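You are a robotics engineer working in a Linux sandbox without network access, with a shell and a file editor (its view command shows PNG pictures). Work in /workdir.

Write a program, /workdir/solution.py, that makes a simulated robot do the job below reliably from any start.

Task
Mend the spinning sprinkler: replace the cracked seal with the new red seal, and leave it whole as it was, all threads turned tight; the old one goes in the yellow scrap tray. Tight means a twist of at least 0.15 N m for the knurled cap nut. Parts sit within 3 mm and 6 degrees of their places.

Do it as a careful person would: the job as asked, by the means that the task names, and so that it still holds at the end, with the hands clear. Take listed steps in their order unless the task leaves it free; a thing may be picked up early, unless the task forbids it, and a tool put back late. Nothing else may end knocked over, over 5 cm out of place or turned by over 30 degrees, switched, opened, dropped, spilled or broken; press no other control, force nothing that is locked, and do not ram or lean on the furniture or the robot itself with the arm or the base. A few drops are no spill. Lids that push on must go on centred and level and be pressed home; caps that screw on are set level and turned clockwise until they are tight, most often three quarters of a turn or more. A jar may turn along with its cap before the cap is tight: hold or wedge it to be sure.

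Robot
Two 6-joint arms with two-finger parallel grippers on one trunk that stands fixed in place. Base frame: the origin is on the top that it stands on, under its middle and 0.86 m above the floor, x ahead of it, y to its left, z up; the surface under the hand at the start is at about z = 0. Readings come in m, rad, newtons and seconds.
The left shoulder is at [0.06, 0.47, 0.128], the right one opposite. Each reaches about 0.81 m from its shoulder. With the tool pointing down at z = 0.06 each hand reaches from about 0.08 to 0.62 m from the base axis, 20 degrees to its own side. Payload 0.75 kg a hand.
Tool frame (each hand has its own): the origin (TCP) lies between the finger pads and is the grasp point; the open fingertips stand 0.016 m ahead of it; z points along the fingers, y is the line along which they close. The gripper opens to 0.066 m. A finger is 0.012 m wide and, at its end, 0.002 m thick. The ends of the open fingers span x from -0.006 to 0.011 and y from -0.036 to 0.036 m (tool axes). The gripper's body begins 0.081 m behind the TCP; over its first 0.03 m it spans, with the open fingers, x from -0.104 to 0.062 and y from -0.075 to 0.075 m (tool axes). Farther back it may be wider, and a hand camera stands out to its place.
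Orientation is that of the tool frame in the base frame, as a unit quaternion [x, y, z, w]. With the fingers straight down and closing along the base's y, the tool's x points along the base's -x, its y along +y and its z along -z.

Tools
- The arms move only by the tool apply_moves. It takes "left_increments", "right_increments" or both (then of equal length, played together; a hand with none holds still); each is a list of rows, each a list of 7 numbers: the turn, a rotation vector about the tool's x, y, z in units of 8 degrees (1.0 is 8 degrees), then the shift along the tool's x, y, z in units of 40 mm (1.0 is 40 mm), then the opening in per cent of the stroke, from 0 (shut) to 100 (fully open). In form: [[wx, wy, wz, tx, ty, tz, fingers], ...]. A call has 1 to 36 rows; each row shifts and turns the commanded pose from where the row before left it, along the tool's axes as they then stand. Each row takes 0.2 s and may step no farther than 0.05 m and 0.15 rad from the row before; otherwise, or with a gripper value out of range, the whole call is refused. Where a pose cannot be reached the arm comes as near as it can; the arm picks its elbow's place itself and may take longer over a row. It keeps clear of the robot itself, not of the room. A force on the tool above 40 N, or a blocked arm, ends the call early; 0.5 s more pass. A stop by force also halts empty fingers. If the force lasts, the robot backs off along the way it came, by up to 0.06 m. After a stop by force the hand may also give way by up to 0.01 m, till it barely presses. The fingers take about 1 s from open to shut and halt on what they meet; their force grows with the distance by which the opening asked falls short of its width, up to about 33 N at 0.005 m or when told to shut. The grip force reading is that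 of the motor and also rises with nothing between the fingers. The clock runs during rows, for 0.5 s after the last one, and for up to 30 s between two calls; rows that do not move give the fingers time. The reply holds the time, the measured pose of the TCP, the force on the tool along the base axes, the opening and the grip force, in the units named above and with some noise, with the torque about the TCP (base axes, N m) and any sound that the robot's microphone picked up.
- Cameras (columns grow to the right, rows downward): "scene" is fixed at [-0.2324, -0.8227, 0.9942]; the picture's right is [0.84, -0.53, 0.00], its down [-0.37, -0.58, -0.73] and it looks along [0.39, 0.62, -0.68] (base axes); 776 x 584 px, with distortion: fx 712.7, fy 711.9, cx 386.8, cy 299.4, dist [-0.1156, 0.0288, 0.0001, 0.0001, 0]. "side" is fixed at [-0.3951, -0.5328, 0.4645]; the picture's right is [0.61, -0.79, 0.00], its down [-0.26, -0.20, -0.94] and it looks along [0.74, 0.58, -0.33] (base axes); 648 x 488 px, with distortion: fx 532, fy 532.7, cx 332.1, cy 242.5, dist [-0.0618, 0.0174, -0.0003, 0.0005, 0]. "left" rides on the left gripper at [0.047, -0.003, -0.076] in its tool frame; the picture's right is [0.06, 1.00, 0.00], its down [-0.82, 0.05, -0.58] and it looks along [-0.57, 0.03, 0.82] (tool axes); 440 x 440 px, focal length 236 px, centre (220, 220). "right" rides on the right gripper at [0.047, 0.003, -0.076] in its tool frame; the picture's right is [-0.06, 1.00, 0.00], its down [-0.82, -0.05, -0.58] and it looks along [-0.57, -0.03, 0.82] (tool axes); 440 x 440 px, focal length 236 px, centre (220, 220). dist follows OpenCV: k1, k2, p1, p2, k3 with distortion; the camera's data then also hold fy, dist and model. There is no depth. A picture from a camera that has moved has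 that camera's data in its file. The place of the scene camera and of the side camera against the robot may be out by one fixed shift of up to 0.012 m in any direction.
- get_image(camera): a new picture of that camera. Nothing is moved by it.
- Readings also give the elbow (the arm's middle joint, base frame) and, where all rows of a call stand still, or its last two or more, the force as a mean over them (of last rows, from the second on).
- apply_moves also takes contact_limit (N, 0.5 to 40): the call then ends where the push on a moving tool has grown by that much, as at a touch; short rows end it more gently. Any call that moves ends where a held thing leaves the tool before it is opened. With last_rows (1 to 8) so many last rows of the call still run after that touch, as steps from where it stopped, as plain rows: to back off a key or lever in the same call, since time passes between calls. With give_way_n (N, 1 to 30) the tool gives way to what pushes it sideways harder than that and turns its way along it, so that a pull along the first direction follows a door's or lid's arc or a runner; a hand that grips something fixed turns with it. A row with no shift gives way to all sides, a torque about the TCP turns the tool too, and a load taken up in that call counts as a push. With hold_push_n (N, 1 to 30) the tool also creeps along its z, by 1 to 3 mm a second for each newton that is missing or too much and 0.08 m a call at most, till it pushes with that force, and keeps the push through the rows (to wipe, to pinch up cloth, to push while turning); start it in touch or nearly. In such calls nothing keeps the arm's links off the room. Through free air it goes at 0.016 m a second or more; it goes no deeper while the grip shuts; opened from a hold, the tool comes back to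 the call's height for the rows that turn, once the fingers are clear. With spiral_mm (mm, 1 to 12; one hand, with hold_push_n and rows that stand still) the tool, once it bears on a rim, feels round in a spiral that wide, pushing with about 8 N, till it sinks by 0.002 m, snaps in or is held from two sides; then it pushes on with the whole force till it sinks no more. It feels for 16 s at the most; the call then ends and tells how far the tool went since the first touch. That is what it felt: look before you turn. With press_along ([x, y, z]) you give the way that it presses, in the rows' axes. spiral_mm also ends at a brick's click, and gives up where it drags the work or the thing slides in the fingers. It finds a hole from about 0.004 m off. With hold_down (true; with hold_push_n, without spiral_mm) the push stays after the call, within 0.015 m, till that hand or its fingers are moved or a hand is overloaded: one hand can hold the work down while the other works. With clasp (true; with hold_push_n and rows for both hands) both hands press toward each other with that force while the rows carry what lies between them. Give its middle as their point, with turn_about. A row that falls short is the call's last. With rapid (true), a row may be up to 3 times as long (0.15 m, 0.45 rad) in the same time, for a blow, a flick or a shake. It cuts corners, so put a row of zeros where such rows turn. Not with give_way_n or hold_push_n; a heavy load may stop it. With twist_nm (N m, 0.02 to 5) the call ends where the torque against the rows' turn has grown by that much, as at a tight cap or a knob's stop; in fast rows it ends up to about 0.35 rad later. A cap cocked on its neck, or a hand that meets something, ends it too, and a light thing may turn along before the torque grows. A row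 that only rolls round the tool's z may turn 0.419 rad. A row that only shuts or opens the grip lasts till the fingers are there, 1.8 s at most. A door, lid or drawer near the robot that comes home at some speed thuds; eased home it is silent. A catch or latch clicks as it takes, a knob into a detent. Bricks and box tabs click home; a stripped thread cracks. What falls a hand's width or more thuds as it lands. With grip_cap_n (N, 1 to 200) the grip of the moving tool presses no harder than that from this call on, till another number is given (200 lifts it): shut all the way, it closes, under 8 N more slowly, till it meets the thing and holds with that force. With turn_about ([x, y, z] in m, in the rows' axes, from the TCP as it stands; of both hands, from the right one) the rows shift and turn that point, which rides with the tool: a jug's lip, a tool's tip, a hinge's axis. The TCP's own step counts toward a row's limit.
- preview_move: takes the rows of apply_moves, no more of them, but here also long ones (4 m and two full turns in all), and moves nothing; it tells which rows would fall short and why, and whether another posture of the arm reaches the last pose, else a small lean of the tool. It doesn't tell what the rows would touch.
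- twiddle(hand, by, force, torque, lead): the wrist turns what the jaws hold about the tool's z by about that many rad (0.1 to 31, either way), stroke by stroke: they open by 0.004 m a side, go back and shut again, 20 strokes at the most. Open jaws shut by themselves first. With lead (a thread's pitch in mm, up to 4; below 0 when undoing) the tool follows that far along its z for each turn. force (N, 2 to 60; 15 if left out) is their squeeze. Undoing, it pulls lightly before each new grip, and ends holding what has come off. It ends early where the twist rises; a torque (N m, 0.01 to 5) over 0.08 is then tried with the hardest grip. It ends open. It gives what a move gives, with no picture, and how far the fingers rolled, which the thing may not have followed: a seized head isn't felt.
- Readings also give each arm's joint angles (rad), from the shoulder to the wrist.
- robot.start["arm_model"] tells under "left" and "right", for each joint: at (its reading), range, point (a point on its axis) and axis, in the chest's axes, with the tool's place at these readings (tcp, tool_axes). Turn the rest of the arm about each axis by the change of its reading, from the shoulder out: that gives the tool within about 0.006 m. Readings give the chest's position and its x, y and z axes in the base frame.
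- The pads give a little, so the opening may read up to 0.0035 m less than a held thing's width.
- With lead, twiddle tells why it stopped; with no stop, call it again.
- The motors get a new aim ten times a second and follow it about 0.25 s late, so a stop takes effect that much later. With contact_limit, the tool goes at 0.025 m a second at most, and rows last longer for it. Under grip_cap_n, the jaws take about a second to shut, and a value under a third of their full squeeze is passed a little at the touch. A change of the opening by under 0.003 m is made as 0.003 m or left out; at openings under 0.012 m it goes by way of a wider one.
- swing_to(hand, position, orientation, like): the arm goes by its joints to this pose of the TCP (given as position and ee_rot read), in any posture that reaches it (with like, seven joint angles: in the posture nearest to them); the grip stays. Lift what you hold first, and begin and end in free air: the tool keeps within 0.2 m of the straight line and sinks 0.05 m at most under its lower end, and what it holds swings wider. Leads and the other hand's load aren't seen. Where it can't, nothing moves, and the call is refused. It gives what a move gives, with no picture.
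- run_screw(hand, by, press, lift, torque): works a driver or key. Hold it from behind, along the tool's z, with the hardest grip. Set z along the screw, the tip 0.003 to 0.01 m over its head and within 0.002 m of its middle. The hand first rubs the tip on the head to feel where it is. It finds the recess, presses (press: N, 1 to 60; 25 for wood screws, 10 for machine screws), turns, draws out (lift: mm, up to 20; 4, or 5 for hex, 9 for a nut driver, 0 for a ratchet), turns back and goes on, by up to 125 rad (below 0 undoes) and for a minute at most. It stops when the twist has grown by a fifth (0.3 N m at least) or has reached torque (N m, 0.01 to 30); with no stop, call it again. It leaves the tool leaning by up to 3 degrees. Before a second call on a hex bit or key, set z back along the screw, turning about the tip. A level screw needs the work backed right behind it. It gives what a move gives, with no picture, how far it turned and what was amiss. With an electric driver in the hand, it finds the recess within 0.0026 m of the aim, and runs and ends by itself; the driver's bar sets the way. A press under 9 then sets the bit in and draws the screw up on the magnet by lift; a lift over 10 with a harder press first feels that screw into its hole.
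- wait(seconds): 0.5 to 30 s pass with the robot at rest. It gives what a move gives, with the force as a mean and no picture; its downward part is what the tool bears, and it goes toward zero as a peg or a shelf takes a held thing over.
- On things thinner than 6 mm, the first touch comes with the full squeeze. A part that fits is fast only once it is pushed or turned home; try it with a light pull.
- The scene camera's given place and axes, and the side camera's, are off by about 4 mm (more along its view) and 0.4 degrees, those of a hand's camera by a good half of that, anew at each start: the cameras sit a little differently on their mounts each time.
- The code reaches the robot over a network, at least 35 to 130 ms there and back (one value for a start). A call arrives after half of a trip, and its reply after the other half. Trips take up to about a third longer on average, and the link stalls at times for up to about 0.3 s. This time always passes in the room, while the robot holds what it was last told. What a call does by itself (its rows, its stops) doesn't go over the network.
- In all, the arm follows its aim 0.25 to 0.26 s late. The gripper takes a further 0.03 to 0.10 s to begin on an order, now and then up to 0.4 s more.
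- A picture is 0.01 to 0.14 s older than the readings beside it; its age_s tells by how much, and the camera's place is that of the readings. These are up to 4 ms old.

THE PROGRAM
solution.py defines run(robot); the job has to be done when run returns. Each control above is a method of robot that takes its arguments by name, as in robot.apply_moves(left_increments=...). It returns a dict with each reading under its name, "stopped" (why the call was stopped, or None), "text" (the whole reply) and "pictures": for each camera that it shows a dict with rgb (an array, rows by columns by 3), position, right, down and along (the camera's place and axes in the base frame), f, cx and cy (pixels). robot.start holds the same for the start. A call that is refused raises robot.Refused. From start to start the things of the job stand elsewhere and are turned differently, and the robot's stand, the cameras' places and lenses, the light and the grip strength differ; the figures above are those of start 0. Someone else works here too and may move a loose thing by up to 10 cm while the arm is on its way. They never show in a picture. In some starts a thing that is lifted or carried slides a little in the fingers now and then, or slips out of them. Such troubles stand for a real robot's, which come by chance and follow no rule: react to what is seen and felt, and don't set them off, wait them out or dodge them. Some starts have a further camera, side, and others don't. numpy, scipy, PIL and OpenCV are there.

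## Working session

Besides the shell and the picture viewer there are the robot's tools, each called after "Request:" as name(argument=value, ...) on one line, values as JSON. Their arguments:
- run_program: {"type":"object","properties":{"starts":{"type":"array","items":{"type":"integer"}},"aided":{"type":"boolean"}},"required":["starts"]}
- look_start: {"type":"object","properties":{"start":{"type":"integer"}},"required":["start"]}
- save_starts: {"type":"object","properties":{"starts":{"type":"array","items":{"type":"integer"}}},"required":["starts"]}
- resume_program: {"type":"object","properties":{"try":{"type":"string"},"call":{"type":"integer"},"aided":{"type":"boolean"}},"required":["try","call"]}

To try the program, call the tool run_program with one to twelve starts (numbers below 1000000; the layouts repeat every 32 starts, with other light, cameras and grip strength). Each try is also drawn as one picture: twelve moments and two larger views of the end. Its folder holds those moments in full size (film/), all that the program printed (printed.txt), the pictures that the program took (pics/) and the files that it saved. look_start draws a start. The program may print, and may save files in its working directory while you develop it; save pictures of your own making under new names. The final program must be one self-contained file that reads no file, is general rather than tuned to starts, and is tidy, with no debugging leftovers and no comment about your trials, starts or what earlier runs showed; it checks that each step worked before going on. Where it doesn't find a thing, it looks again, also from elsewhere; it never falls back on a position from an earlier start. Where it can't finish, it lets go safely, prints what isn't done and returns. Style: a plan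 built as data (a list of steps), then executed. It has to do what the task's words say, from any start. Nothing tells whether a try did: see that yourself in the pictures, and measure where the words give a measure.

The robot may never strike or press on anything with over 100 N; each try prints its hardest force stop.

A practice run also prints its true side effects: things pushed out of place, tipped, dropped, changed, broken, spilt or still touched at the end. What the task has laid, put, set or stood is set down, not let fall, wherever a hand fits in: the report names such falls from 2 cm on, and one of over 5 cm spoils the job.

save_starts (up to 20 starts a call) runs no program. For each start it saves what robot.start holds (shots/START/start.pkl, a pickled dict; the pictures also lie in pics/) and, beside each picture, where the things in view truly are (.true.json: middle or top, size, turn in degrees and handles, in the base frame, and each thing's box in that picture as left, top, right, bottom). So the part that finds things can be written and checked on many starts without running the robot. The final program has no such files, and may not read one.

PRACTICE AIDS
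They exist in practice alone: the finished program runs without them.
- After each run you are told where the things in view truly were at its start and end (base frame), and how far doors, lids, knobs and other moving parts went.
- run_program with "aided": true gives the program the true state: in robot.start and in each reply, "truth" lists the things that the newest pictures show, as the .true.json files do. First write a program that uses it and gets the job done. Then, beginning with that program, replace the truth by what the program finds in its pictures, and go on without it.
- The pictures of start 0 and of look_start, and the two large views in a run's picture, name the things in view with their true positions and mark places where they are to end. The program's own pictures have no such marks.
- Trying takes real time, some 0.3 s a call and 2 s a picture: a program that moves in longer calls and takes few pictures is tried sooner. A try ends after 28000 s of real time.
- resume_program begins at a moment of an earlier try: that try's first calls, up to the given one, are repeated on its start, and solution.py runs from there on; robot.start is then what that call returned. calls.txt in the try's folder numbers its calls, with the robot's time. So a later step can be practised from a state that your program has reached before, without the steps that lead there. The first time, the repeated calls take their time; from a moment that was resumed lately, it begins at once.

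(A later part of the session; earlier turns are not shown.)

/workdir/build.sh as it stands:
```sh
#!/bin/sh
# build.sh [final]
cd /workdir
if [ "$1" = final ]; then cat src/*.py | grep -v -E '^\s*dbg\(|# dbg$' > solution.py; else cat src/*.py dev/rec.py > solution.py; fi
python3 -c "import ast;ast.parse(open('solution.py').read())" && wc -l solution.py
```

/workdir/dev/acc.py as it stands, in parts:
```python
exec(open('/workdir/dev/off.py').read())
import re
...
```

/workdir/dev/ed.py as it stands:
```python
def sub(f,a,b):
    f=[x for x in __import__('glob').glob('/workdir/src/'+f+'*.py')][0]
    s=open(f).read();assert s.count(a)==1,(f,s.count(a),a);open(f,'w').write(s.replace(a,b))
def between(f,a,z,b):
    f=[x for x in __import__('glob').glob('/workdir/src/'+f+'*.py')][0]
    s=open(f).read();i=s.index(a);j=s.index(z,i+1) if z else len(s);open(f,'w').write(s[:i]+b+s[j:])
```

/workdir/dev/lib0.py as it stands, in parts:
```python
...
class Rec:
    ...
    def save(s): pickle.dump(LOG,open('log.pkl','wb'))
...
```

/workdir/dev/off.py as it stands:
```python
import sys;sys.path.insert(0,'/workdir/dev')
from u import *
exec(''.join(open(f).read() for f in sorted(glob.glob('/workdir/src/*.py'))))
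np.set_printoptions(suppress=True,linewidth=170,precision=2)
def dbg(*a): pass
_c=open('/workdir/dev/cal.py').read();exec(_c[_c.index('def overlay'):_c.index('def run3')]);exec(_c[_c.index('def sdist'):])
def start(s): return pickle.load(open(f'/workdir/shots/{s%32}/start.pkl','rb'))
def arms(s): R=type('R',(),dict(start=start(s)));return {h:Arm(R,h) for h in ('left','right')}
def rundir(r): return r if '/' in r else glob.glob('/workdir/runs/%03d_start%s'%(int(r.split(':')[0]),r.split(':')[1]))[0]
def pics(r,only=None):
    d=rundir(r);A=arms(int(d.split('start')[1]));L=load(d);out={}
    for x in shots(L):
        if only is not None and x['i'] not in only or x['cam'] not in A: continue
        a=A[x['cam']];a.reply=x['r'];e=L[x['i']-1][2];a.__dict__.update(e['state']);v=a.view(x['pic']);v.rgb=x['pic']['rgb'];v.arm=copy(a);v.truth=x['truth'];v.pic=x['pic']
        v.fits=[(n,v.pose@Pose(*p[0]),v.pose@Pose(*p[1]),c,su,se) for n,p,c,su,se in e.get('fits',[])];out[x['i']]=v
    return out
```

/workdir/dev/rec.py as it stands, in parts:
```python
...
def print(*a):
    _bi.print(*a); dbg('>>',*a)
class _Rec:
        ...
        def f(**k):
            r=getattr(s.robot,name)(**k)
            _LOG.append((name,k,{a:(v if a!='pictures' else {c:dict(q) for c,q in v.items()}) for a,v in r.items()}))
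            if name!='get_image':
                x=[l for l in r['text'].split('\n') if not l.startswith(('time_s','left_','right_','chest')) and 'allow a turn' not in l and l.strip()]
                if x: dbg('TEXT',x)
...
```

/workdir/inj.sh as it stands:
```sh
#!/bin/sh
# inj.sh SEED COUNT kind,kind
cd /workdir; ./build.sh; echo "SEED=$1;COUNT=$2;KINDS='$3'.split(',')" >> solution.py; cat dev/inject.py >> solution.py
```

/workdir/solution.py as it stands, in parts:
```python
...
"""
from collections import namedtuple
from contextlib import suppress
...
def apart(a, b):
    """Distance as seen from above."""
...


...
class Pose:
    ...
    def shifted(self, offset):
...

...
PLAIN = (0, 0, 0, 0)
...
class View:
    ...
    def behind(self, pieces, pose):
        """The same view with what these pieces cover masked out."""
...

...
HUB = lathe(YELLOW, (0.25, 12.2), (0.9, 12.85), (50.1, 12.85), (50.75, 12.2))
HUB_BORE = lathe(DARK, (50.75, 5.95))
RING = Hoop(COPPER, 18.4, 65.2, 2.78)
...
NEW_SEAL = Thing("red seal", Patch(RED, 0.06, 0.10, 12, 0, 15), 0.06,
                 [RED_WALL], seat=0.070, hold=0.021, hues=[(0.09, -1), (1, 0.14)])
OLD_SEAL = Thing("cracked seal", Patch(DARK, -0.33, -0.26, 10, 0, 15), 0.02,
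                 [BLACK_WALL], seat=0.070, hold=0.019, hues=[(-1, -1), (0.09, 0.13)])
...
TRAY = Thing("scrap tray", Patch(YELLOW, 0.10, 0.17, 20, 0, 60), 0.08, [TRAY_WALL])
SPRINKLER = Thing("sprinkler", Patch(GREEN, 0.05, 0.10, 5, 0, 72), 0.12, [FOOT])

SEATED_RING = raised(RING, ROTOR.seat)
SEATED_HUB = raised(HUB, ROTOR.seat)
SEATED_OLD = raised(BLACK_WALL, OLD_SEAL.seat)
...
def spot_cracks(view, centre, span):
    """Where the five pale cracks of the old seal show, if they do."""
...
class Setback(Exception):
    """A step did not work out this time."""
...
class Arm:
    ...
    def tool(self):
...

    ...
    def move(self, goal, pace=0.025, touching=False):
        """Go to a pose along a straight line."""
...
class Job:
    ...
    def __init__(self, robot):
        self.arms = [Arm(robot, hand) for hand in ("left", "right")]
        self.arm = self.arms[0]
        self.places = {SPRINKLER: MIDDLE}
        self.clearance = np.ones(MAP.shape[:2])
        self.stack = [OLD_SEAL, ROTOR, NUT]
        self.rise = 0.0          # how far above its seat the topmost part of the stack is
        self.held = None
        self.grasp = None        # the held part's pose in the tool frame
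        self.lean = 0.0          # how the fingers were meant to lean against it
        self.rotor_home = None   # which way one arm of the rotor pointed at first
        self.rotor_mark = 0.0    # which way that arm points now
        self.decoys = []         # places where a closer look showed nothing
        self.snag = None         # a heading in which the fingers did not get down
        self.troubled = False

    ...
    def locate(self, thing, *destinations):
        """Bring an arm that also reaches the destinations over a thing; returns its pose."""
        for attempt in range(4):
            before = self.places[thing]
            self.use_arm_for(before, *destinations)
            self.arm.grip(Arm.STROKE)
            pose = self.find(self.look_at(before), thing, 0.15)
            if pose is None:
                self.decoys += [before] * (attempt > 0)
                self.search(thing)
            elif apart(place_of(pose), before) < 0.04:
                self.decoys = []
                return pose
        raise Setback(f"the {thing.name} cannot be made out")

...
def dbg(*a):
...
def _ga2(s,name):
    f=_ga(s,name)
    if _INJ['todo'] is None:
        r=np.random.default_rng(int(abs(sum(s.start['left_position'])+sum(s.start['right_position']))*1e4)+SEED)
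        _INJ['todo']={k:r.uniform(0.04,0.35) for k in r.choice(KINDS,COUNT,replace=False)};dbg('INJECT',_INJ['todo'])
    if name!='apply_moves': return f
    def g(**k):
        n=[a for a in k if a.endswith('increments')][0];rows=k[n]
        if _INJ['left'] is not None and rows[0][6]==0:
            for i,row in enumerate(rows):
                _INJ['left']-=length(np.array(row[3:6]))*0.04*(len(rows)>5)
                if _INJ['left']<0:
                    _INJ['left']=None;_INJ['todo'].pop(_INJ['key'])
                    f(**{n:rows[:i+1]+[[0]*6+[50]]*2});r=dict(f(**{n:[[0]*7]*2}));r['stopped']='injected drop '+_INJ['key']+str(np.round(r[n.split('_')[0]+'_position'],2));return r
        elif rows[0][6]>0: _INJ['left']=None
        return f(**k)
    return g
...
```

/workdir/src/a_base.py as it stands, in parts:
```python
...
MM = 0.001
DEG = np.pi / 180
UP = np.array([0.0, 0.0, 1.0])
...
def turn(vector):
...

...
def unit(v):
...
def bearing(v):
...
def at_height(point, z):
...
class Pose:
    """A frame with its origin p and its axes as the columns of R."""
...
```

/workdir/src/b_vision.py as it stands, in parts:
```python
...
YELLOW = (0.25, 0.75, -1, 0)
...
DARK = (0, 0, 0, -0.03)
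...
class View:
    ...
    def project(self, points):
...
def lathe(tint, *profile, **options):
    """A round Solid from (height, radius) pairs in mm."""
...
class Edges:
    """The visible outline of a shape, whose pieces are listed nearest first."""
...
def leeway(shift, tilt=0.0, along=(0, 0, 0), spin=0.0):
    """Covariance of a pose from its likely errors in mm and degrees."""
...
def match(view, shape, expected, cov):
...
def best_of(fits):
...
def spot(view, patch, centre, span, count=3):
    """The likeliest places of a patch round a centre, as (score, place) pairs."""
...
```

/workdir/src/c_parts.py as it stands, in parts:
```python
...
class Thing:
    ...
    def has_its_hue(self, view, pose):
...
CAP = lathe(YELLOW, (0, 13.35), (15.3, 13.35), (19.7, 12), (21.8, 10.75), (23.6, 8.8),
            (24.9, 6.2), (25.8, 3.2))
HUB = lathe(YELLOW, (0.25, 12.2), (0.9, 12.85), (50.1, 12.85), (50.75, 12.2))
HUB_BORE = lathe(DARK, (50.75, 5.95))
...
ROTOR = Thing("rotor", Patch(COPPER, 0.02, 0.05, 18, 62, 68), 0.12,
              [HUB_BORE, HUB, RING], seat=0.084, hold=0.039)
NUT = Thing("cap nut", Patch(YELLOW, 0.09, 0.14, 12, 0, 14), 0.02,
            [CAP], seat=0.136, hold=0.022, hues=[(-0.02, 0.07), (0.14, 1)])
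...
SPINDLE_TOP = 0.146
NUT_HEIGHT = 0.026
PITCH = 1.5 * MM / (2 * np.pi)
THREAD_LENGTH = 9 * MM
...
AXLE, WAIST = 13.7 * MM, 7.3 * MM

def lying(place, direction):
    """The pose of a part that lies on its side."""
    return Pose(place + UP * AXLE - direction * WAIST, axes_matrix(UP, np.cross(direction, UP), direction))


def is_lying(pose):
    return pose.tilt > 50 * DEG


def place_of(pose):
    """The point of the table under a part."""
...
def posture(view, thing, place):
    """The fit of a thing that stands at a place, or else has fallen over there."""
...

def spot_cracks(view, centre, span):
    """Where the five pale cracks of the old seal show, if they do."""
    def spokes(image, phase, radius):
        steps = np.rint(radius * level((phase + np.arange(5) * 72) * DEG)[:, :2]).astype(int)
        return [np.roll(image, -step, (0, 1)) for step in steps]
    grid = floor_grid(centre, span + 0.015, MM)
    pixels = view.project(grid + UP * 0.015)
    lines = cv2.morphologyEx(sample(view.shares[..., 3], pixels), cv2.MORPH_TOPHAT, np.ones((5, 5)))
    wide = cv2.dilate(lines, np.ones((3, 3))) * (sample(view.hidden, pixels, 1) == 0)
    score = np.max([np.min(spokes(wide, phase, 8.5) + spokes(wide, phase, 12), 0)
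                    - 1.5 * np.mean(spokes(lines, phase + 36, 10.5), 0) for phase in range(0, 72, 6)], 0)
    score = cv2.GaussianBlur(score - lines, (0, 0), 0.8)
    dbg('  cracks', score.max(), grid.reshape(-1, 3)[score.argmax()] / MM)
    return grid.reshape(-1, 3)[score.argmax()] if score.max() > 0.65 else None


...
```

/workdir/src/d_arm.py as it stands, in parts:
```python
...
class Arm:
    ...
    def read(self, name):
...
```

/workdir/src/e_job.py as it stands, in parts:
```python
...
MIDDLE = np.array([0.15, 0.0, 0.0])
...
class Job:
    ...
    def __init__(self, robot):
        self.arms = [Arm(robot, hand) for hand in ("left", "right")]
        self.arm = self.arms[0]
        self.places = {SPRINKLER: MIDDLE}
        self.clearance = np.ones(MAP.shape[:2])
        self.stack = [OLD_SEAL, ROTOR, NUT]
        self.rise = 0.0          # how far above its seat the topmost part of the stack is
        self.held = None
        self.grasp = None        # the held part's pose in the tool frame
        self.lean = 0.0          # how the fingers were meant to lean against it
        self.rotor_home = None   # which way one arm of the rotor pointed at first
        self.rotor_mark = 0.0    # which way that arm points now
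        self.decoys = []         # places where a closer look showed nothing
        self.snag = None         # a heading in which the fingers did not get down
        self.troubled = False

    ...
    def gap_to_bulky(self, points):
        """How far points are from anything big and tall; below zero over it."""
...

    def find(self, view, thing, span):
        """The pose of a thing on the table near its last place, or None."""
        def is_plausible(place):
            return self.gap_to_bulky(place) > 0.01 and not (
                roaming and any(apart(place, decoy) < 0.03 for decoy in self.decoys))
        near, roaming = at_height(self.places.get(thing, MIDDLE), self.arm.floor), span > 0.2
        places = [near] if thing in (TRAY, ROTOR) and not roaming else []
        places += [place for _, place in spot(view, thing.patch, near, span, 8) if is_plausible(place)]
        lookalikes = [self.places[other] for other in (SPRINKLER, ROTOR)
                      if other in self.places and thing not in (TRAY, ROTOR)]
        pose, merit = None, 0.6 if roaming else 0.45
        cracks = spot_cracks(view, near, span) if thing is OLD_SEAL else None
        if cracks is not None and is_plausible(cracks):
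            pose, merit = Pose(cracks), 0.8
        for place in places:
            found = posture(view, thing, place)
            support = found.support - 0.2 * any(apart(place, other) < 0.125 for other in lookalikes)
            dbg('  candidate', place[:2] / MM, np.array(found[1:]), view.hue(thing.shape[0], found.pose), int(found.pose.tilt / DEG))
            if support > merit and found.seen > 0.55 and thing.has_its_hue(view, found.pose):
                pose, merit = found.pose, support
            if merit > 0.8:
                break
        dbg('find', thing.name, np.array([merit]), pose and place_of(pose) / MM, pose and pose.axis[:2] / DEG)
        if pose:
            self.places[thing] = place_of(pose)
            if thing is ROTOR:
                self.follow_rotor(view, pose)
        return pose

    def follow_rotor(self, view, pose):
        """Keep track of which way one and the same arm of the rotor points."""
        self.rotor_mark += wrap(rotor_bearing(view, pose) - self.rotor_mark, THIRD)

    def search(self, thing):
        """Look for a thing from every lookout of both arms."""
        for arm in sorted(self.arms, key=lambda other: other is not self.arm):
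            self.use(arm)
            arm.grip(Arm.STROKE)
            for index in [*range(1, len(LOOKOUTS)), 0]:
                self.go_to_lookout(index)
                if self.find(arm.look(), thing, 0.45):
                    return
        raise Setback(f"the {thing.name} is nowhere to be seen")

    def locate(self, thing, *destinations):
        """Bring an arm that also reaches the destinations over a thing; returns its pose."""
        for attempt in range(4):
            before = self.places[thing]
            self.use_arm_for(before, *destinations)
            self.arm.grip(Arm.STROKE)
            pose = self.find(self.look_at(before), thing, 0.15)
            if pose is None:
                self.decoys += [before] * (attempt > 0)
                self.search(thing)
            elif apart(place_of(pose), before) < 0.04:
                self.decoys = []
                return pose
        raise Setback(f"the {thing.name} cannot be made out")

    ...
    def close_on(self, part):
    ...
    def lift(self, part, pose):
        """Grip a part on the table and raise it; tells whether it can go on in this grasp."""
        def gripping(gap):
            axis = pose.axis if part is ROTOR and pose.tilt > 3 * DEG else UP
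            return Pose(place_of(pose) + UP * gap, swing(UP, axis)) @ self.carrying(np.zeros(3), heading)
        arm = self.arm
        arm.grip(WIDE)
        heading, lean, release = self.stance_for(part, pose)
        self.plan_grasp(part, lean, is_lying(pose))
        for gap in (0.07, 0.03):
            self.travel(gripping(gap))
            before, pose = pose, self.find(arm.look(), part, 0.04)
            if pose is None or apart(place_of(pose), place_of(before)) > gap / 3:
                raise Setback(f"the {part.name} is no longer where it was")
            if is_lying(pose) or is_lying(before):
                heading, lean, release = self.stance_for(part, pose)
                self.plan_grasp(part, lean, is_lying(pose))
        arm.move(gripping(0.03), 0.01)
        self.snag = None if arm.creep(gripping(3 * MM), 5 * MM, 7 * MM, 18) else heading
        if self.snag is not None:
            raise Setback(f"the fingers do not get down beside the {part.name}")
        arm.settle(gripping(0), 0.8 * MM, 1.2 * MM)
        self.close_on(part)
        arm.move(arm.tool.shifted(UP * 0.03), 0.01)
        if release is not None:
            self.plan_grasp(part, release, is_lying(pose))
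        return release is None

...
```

```bash
cd /workdir && cat > /tmp/a.py <<'E'
exec(open('/workdir/dev/off.py').read())
from PIL import Image
tiles=[]
for r,cs in (('20:6',[325,329,331,352,358,361]),('21:7',[177,181,207]),('21:1',[88,182]),('20:28',[427])):
    for i,v in pics(r,cs).items():
        t=[t for t in v.truth if 'nut' in t['name']][0];b=np.array(t['box'] if 'box' in t else t['boxes'][v.arm.hand]);c=((b[:2]+b[2:])/2).astype(int)
        im=np.pad(v.rgb,((50,50),(50,50),(0,0)))[c[1]:c[1]+100,c[0]:c[0]+100]
        im=cv2.resize(im,(300,300),interpolation=cv2.INTER_CUBIC);cv2.putText(im,f'{r}:{i}',(3,15),0,.5,(255,255,255));tiles.append(im)
Image.fromarray(np.vstack([np.hstack(tiles[k:k+4]) for k in (0,4,8)])).save('v.png')
E
python3 /tmp/a.py
```

```text
Traceback (most recent call last):
  File "/tmp/a.py", line 6, in <module>
    t=[t for t in v.truth if 'nut' in t['name']][0];b=np.array(t['box'] if 'box' in t else t['boxes'][v.arm.hand]);c=((b[:2]+b[2:])/2).astype(int)
                                                                                           ~^^^^^^^^^
KeyError: 'boxes'
```

View /workdir/v.png

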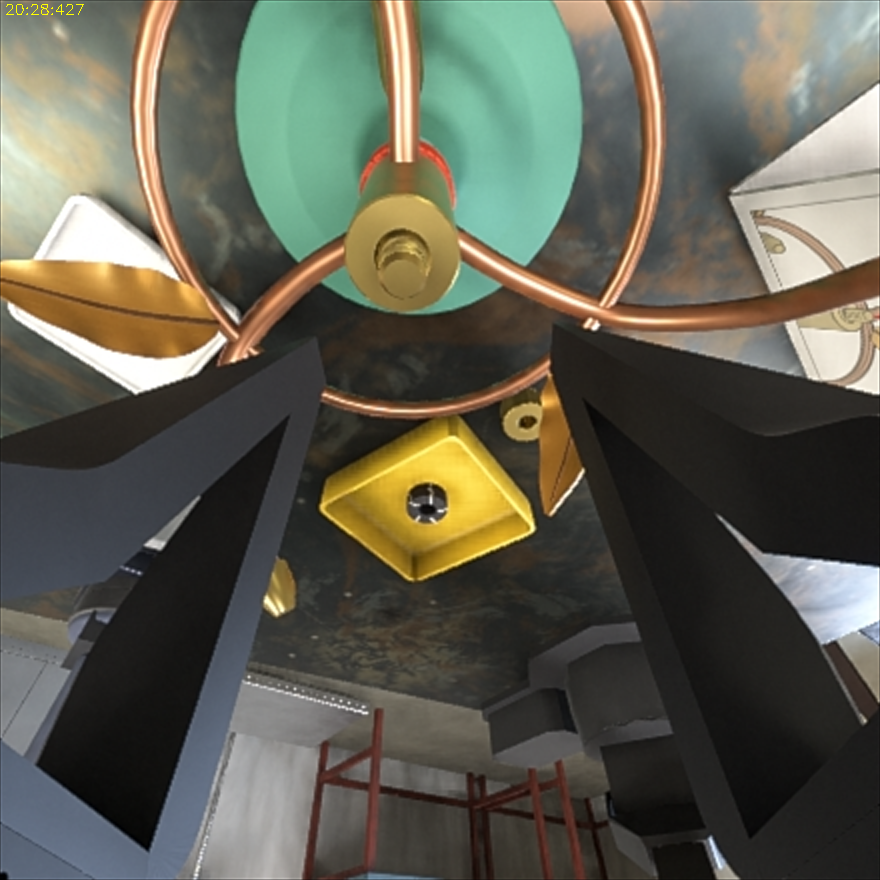

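```bash
cd /workdir && sed -i "s/b=np.array(t\['box'\].*/c=v.project(np.array(t['centre'])).astype(int)/" /tmp/a.py && python3 /tmp/a.py
```

```text
(no output)
```

View /workdir/v.png

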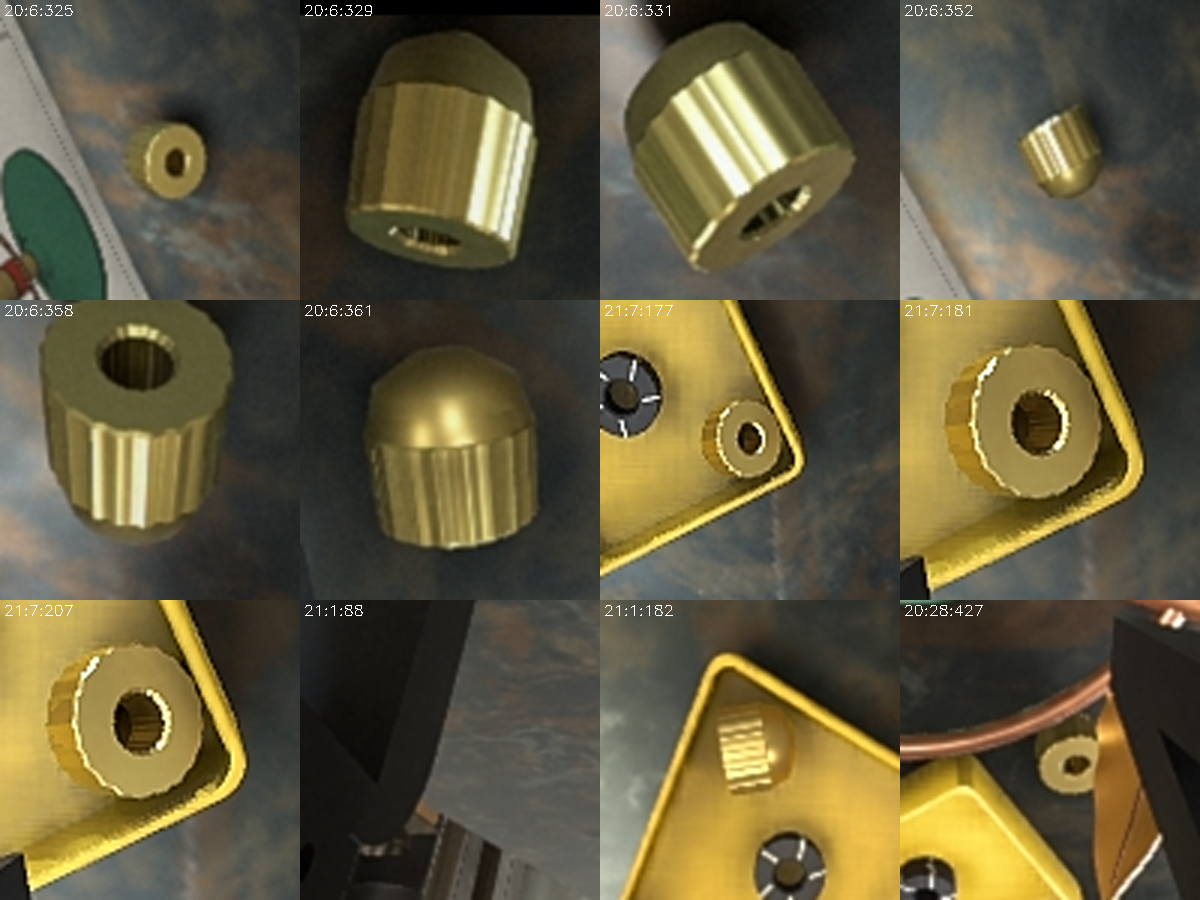

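```bash
cd /workdir && cat > /tmp/e.py <<'E'
exec(open('/workdir/dev/ed.py').read())
between('c','def lying(place','def is_lying','''def lying(place, way, tilt):
    """The pose of a part whose axis has tipped that far that way (degrees)."""
    axes = turn(UP * way * DEG) @ turn((0, tilt * DEG, 0))
    return Pose(place + UP * AXLE - axes[:, 2] * WAIST, axes)


''')
between('c','''    if thing is ROTOR:
        fallen''','def spot_cracks','''    if thing is ROTOR:
        fits = [match(view, thing.shape, Pose(place), leeway(5, 10, ray))]
    else:
        fits = [match(view, thing.shape, pose, leeway(3, (12, 0.5), ray @ pose.R))
                for pose in (lying(place, way, 90) for way in range(0, 360, 30))]
    if thing is NUT:
        fits += [match(view, [NUT_BORE, CAP], pose, leeway(3, 13, ray @ pose.R))
                 for pose in (lying(place, way, 148) for way in range(0, 360, 45))]
    fallen = best_of(fits)
    return fallen if fallen.support > max(standing.support + 0.04, 0.54) else standing


''')
sub('c','NUT_HEIGHT = 0.026\n','')
sub('c','HUB = lathe(YELLOW','NUT_BORE = lathe(DARK, (0.5, 5.0))\nHUB = lathe(YELLOW')
E
python3 /tmp/e.py; cat > /tmp/a.py <<'E'
exec(open('/workdir/dev/off.py').read())
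import time
for r,cs in (('20:6',[105,107,325,329,331,352,354,358,361,388,392,394,421,425,427]),('21:7',[177,181,207]),('21:1',[182]),('20:28',[427]),('21:30',None)):
    for i,v in pics(r,cs).items():
        t=[t for t in v.truth or [] if 'nut' in t['name']]
        if not t or t[0]['centre'][2]>0.03: continue
        t=t[0];near=at_height(t['centre'],v.arm.floor)
        for sc,pl in spot(v,NUT.patch,near,0.03,1):
            t0=time.time();f=posture(v,NUT,pl);s=match(v,NUT.shape,Pose(pl),leeway(3,1,7*unit(pl-v.pose.p)))
            print(r,i,'true',t['tilt'],'| standing',round(s.support,2),'got',round(f.pose.tilt/DEG),round(bearing(f.pose.axis)/DEG),np.array(f[1:]),(place_of(f.pose)-near)/MM,NUT.has_its_hue(v,f.pose),round(time.time()-t0,2))
E
python3 /tmp/a.py
```

```text
20:6 105 true 148 | standing 0.5 got 90 -86 [0.85 0.65] [-2.01 -1.76  2.36] True 0.34
20:6 107 true 148 | standing 0.8 got 0 25 [0.8 1. ] [-4.81  7.68  1.39] True 0.45
20:6 325 true 148 | standing 0.8 got 0 8 [0.8 1. ] [-4.16  8.15  1.48] True 0.43
20:6 329 true 148 | standing 0.44 got 151 -35 [0.64 0.91] [4.79 1.83 9.3 ] True 0.96
20:6 331 true 148 | standing 0.25 got 0 -45 [0.25 1.  ] [ 11.17  23.42 -10.91] True 0.87
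20:6 352 true 89 | standing 0.78 got 90 78 [0.97 1.  ] [-3.55 -1.59  0.37] True 0.44
20:6 354 true 89 | standing 0.79 got 0 -141 [0.79 1.  ] [ 0.62  2.22 -0.54] True 0.4
20:6 358 true 89 | standing 0.47 got 90 75 [0.93 1.  ] [  0.31 -11.15   0.3 ] True 0.92
20:6 361 true 89 | standing 0.63 got 90 77 [0.8 1. ] [-0.28 -1.79  1.14] True 1.01
20:6 388 true 89 | standing 0.84 got 90 65 [0.96 1.  ] [-0.64 -3.99 -1.47] True 0.46
20:6 392 true 89 | standing 0.6 got 90 61 [0.86 1.  ] [-3.   -3.83  1.89] True 0.73
20:6 394 true 89 | standing 0.57 got 90 63 [0.82 1.  ] [-3.14 -4.62 -0.62] True 0.84
20:6 421 true 89 | standing 0.8 got 90 29 [0.93 1.  ] [-2.08 -2.08 -1.45] True 0.42
20:6 425 true 89 | standing 0.73 got 90 31 [0.84 1.  ] [-1.84 -1.81 -3.35] True 1.07
20:6 427 true 89 | standing 0.68 got 90 30 [0.79 1.  ] [-2.25 -0.31 -3.97] True 1.23
21:7 177 true 148 | standing 0.6 got 144 131 [0.7 1. ] [-4.21 -3.43  4.59] True 0.46
21:7 181 true 148 | standing 0.35 got 0 155 [0.35 1.  ] [-4.82  0.89  7.06] True 0.59
21:7 207 true 148 | standing 0.38 got 155 132 [0.6 1. ] [-3.04 -5.72  5.28] True 0.7
21:1 182 true 89 | standing 0.45 got 90 -56 [0.56 1.  ] [ -6.67 -12.72  -2.07] True 0.51
20:28 427 true 180 | standing 0.62 got 0 72 [0.62 1.  ] [ -1.26 -11.52  -2.54] True 0.43
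21:30 104 true 118 | standing 0.88 got 0 94 [0.88 1.  ] [ 11.31 -15.67   3.85] False 0.04
21:30 110 true 118 | standing 0.75 got 90 56 [0.8 1. ] [24.31 15.42 -3.15] True 0.42
21:30 113 true 118 | standing 0.52 got 90 117 [0.71 1.  ] [-6.75 -2.65  1.16] True 0.46
21:30 115 true 118 | standing 0.44 got 90 -154 [0.67 1.  ] [-4.21  5.32  2.6 ] True 0.38
21:30 149 true 118 | standing 0.85 got 0 104 [0.85 1.  ] [ 12.3  -17.78   3.94] False 0.36
21:30 152 true 118 | standing 0.65 got 90 117 [0.69 0.86] [ 10.27 -20.8    3.34] False 0.45
21:30 161 true 118 | standing 0.61 got 90 -150 [0.67 1.  ] [ 16.2  -21.69   2.84] False 0.46
21:30 164 true 118 | standing 0.6 got 90 -39 [0.79 0.95] [ 17.71 -25.08  -4.98] False 0.33
21:30 166 true 118 | standing 0.52 got 0 -68 [0.52 1.  ] [ 20.11 -20.69  -1.76] True 0.35
21:30 185 true 118 | standing 0.65 got 156 43 [0.72 1.  ] [ 21.53 -25.5   -4.64] False 0.33
21:30 187 true 118 | standing 0.85 got 0 -84 [0.85 1.  ] [21.66 14.55 -1.39] True 0.35
21:30 192 true 118 | standing 0.6 got 90 -64 [0.81 1.  ] [-5.23  3.86 -0.77] True 0.42
21:30 194 true 118 | standing 0.64 got 0 -105 [0.64 1.  ] [-4.16  2.49  1.05] True 0.39
21:30 198 true 118 | standing 0.46 got 131 -72 [0.72 1.  ] [-5.28  2.09  5.39] True 0.63
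21:30 200 true 118 | standing 0.89 got 0 121 [0.89 1.  ] [  1.52 -27.8    5.91] False 0.06
21:30 230 true 0 | standing 1.0 got 0 -51 [1. 1.] [-4.79 -0.53  2.29] True 0.04
21:30 233 true 0 | standing 0.92 got 0 -3 [0.92 1.  ] [-4.56  0.11  3.2 ] True 0.06
21:30 235 true 0 | standing 0.9 got 0 13 [0.9 1. ] [-4.05  0.11  2.12] True 0.06
21:30 259 true 0 | standing 0.96 got 0 72 [0.96 1.  ] [-4.12  1.14  4.77] True 0.05
21:30 263 true 0 | standing 0.87 got 0 -135 [0.87 0.86] [-3.26 -3.75  1.76] True 0.04
21:30 421 true 0 | standing 1.0 got 0 -77 [1. 1.] [-3.56 -0.    5.28] True 0.03
21:30 425 true 0 | standing 0.96 got 0 27 [0.96 1.  ] [-4.02  0.46  3.81] True 0.06
21:30 427 true 0 | standing 0.94 got 0 -169 [0.94 1.  ] [-3.43  0.44  2.05] True 0.06
```

```bash
cd /workdir && cat > /tmp/e.py <<'E'
exec(open('/workdir/dev/ed.py').read())
between('c','def lying(place','def is_lying','''def lying(part, place, way, tilt):
    """The pose of a part whose axis has tipped that far that way (degrees)."""
    axes = turn(UP * way * DEG) @ turn((0, tilt * DEG, 0))
    return Pose(place + UP * AXLE - axes[:, 2] * part.shape[0].points[:, 2].max() / 2, axes)


''')
sub('c','lying(place, way, 90)','lying(thing, place, way, 90)')
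sub('c','lying(place, way, 148)','lying(thing, place, way, 148)')
E
python3 /tmp/e.py; grep -n "def overlay" -A12 dev/cal.py; cat > /tmp/b.py <<'E'
exec(open('/workdir/dev/off.py').read())
from PIL import Image
tiles=[]
for r,cs in (('20:6',[107,325,329,331,354,427]),('21:7',[177,181]),('20:28',[427]),('21:30',[192,194,198])):
    for i,v in pics(r,cs).items():
        t=[t for t in v.truth or [] if 'nut' in t['name']][0];near=at_height(t['centre'],v.arm.floor)
        pl=spot(v,NUT.patch,near,0.02,1)[0][1];ray=7*unit(pl-v.pose.p)
        f=best_of(match(v,[NUT_BORE,CAP],p,leeway(3,13,ray@p.R)) for p in (lying(NUT,pl,w,148) for w in range(0,360,45)))
        g=posture(v,NUT,pl)
        c=v.project(place_of(f.pose)+UP*.013).astype(int)
        im=np.pad(v.rgb,((50,50),(50,50),(0,0)))[c[1]:c[1]+100,c[0]:c[0]+100]
        im=cv2.resize(im,(300,300),interpolation=cv2.INTER_CUBIC);cv2.putText(im,f'{r}:{i} {f.support:.2f} {f.pose.tilt/DEG:.0f} / {g.support:.2f} {g.pose.tilt/DEG:.0f}',(3,15),0,.5,(255,255,255))
        for p in Edges(v,[NUT_BORE,CAP],f.pose).pixels: cv2.circle(im,tuple(((p-c+50.5)*3).astype(int).tolist()),1,(0,255,255),-1)
        tiles.append(im)
Image.fromarray(np.vstack([np.hstack(tiles[k:k+4]) for k in (0,4,8)])).save('v.png')
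E
python3 /tmp/b.py
```

```text
15:def overlay(v,shape,pose,half=None,size=480,centre=None):
16-    e=Edges(v,shape,pose);o,c=e.offsets(2)
17-    mid=(e.pixels.max(0)+e.pixels.min(0))/2 if centre is None else v.project(pose.apply(np.array(centre)));half=half or np.ptp(e.pixels,axis=0).max()/2+8;k=size/2/half
18-    im=cv2.warpAffine(v.rgb,np.array([[k,0,size/2-k*mid[0]],[0,k,size/2-k*mid[1]]]),(size,size),flags=cv2.INTER_CUBIC)
19-    for p,n,oo,cc in zip(e.pixels,e.normals,o,c):
20-        a=(p-mid)*k+size/2;b=a+n*4
21-        cv2.line(im,tuple(np.rint(a).astype(int)),tuple(np.rint(b).astype(int)),(0,0,255) if abs(oo)<.9 and cc>.25 else (255,0,255),1)
22-    return im
23-def run3(): return [hview(l['im']['pictures']['right'],l['r']['right_width']) for l in pickle.load(open('/workdir/runs/003_start0/log.pkl','rb'))]
24-def views(run): return {s['i']:hview(s['pic'],s['r']['right_width']) for s in shots(load('/workdir/runs/'+run)) if s['cam']=='right' and s['r']}
25-def sdist(v,piece,pose,X):
26-    if False:
27-        return np.maximum(sdist(v,Solid(0,piece.points),pose,X),-np.max([sdist(v,lathe(0,(z/MM,piece.radius/MM)),pose,X) for z in piece.ends],0))
```

View /workdir/v.png

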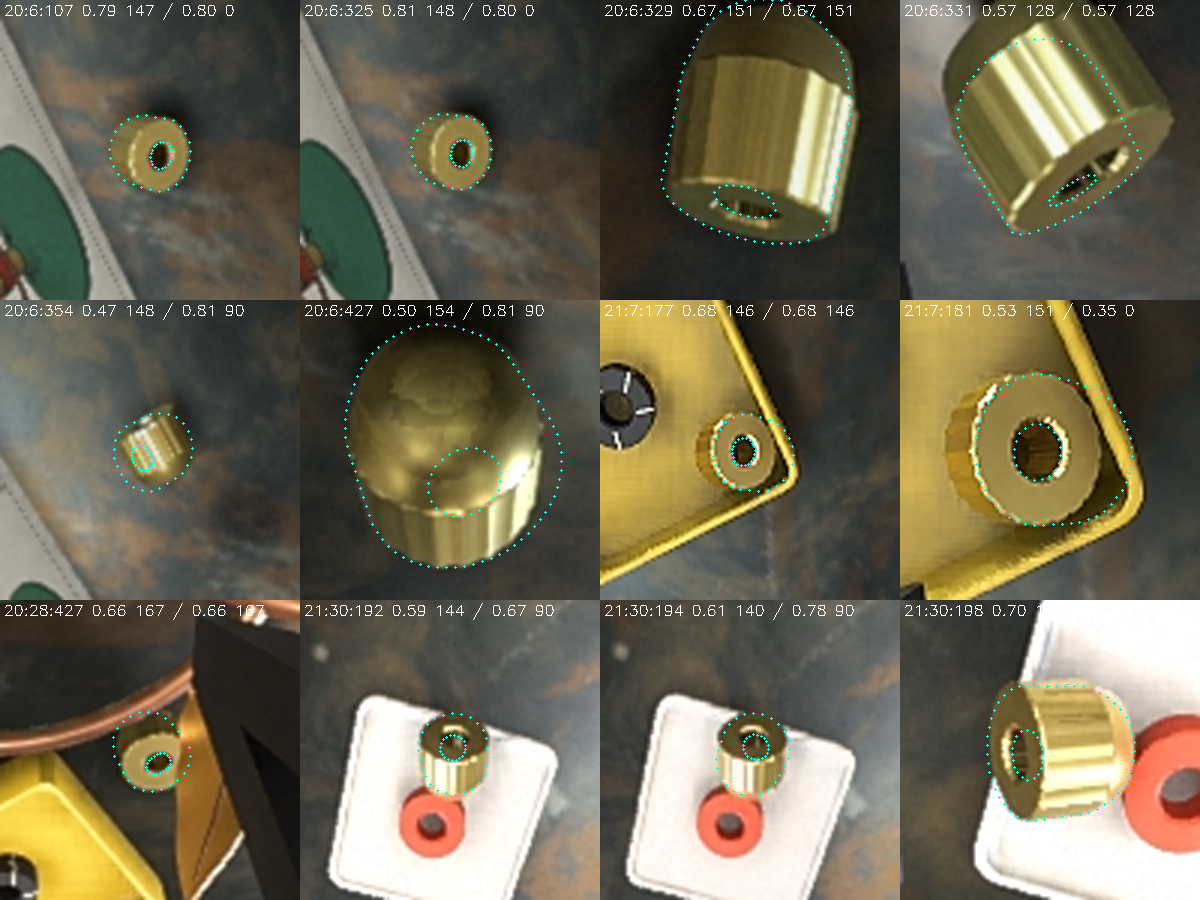

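```bash
cd /workdir && cat > /tmp/e.py <<'E'
exec(open('/workdir/dev/ed.py').read())
between('c','''    if thing is NUT:
        fits +=''','def spot_cracks','''    if thing is NUT:
        upturned = best_of(match(view, [NUT_BORE, CAP], pose, leeway(3, 13, ray @ pose.R))
                           for pose in (lying(thing, place, way, 148) for way in range(0, 360, 45)))
        if upturned.support > max(best_of([standing, *fits]).support - 0.06, 0.6):
            return upturned
    fallen = best_of(fits)
    return fallen if fallen.support > max(standing.support + 0.04, 0.54) else standing


''')
sub('c','HUB_BORE = ','AROUND_HUB = lathe(PLAIN, (0, 19), (55, 19))\nHUB_BORE = ')
between('e','        def is_plausible(place):','            dbg(\'  candidate','''        near, roaming = at_height(self.places.get(thing, MIDDLE), self.arm.floor), span > 0.2
        small = thing not in (TRAY, ROTOR)
        if small and ROTOR in self.places:
            view = view.behind([AROUND_HUB], Pose(self.places[ROTOR]))
        places = [] if small or roaming else [near]
        places += [place for _, place in spot(view, thing.patch, near, span, 8)]
        pose, merit = None, 0.6 if roaming else 0.45
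        cracks = spot_cracks(view, near, span) if thing is OLD_SEAL else None
        if cracks is not None and self.gap_to_bulky(cracks) > 0:
            pose, merit = Pose(cracks), 0.8
        for place in places:
            found = posture(view, thing, place)
            support = found.support - 0.2 * self.doubts(place, small)
''')
sub('e','''    def find(self, view, thing, span):''','''    def doubts(self, place, small):
        """How many reasons there are to think that a look-alike is at a place."""
        rotors = [self.places[other] for other in (SPRINKLER, ROTOR) if other in self.places]
        gap = self.gap_to_bulky(place)
        return sum([gap < 0.005, gap < -0.02, small and (apart(rotors, place) < 0.125).any(),
                    *(apart(place, decoy) < 0.03 for decoy in self.decoys)])

    def find(self, view, thing, span):''')
sub('e','''        raise Setback(f"the {thing.name} is nowhere to be seen")''','''        self.decoys = []
        raise Setback(f"the {thing.name} is nowhere to be seen")''')
sub('e','''        for attempt in range(4):
            before = self.places[thing]''','''        for attempt in range(6):
            before = self.places[thing]''')
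sub('e','''                self.decoys = []
                return pose''','''                return pose''')
sub('e','''            if pose is None or apart(place_of(pose), place_of(before)) > gap / 3:
''','''            self.decoys += [place_of(before)] * (pose is None)
            if pose is None or apart(place_of(pose), place_of(before)) > gap / 3:
''')
sub('e','''        self.close_on(part)
        arm.move(arm.tool.shifted(UP * 0.03), 0.01)''','''        self.close_on(part)
        self.decoys = []
        arm.move(arm.tool.shifted(UP * 0.03), 0.01)''')
E
python3 /tmp/e.py; sed -n '/def doubts/,/def follow_rotor/p' src/e_job.py; ./inj.sh 2 1 "rotor-off" && sed -i 's/r.uniform(0.04,0.35)/r.uniform(0.07,0.16)/' solution.py
```

```text
    def doubts(self, place, small):
        """How many reasons there are to think that a look-alike is at a place."""
        rotors = [self.places[other] for other in (SPRINKLER, ROTOR) if other in self.places]
        gap = self.gap_to_bulky(place)
        return sum([gap < 0.005, gap < -0.02, small and (apart(rotors, place) < 0.125).any(),
                    *(apart(place, decoy) < 0.03 for decoy in self.decoys)])

    def find(self, view, thing, span):
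        """The pose of a thing on the table near its last place, or None."""
        near, roaming = at_height(self.places.get(thing, MIDDLE), self.arm.floor), span > 0.2
        small = thing not in (TRAY, ROTOR)
        if small and ROTOR in self.places:
            view = view.behind([AROUND_HUB], Pose(self.places[ROTOR]))
        places = [] if small or roaming else [near]
        places += [place for _, place in spot(view, thing.patch, near, span, 8)]
        pose, merit = None, 0.6 if roaming else 0.45
        cracks = spot_cracks(view, near, span) if thing is OLD_SEAL else None
        if cracks is not None and self.gap_to_bulky(cracks) > 0:
            pose, merit = Pose(cracks), 0.8
        for place in places:
            found = posture(view, thing, place)
            support = found.support - 0.2 * self.doubts(place, small)
            dbg('  candidate', place[:2] / MM, np.array(found[1:]), view.hue(thing.shape[0], found.pose), int(found.pose.tilt / DEG))
            if support > merit and found.seen > 0.55 and thing.has_its_hue(view, found.pose):
                pose, merit = found.pose, support
            if merit > 0.8:
                break
        dbg('find', thing.name, np.array([merit]), pose and place_of(pose) / MM, pose and pose.axis[:2] / DEG)
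        if pose:
            self.places[thing] = place_of(pose)
            if thing is ROTOR:
                self.follow_rotor(view, pose)
        return pose

    def follow_rotor(self, view, pose):
1605 solution.py
```

```bash
cd /workdir && cat > /tmp/e.py <<'E'
exec(open('/workdir/dev/ed.py').read())
between('e','    def doubts(','    def find(self','''    def doubts(self, thing, place):
        """How many reasons there are to think that a look-alike is at a place."""
        rotors = [self.places[other] for other in (SPRINKLER, ROTOR) if other in self.places]
        gap = self.gap_to_bulky(place)
        return sum([gap < 0.005, gap < -0.02, thing in SMALL and apart(rotors, place).min() < 0.125,
                    *(apart(place, decoy) < 0.03 for decoy in self.decoys[thing])])

''')
sub('e','''        small = thing not in (TRAY, ROTOR)
        if small and ROTOR''','''        if thing in SMALL and ROTOR''')
sub('e','[] if small or roaming','[] if thing in SMALL or roaming')
sub('e','''            found = posture(view, thing, place)
            support = found.support - 0.2 * self.doubts(place, small)
''','''            handicap = 0.2 * self.doubts(thing, place)
            if merit > min(0.8, 0.95 - handicap):
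                continue
            found = posture(view, thing, place)
''')
sub('e','''            if support > merit and found.seen > 0.55 and thing.has_its_hue(view, found.pose):
                pose, merit = found.pose, support
            if merit > 0.8:
                break
''','''            if (found.support - handicap > merit and found.seen > 0.55
                    and thing.has_its_hue(view, found.pose)):
                pose, merit = found.pose, found.support - handicap
''')
sub('e','''        self.decoys = []         # places''','''        self.decoys = defaultdict(list)  # places''')
sub('e','''        self.decoys = []
        raise''','''        self.decoys.clear()
        raise''')
sub('e','''        self.decoys = []
        arm.move''','''        self.decoys.clear()
        arm.move''')
sub('e','self.decoys += [before] * (attempt > 0)','self.decoys[thing] += [before] * (attempt > 0)')
sub('e','self.decoys += [place_of','self.decoys[part] += [place_of')
sub('a','import namedtuple','import defaultdict, namedtuple')
sub('c','''
SEATED_RING =''','''SMALL = (NUT, NEW_SEAL, OLD_SEAL)

SEATED_RING =''')
E
python3 /tmp/e.py; ./inj.sh 2 1 "rotor-off" && sed -i 's/r.uniform(0.04,0.35)/r.uniform(0.07,0.15)/' solution.py
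```

```text
1606 solution.py
```

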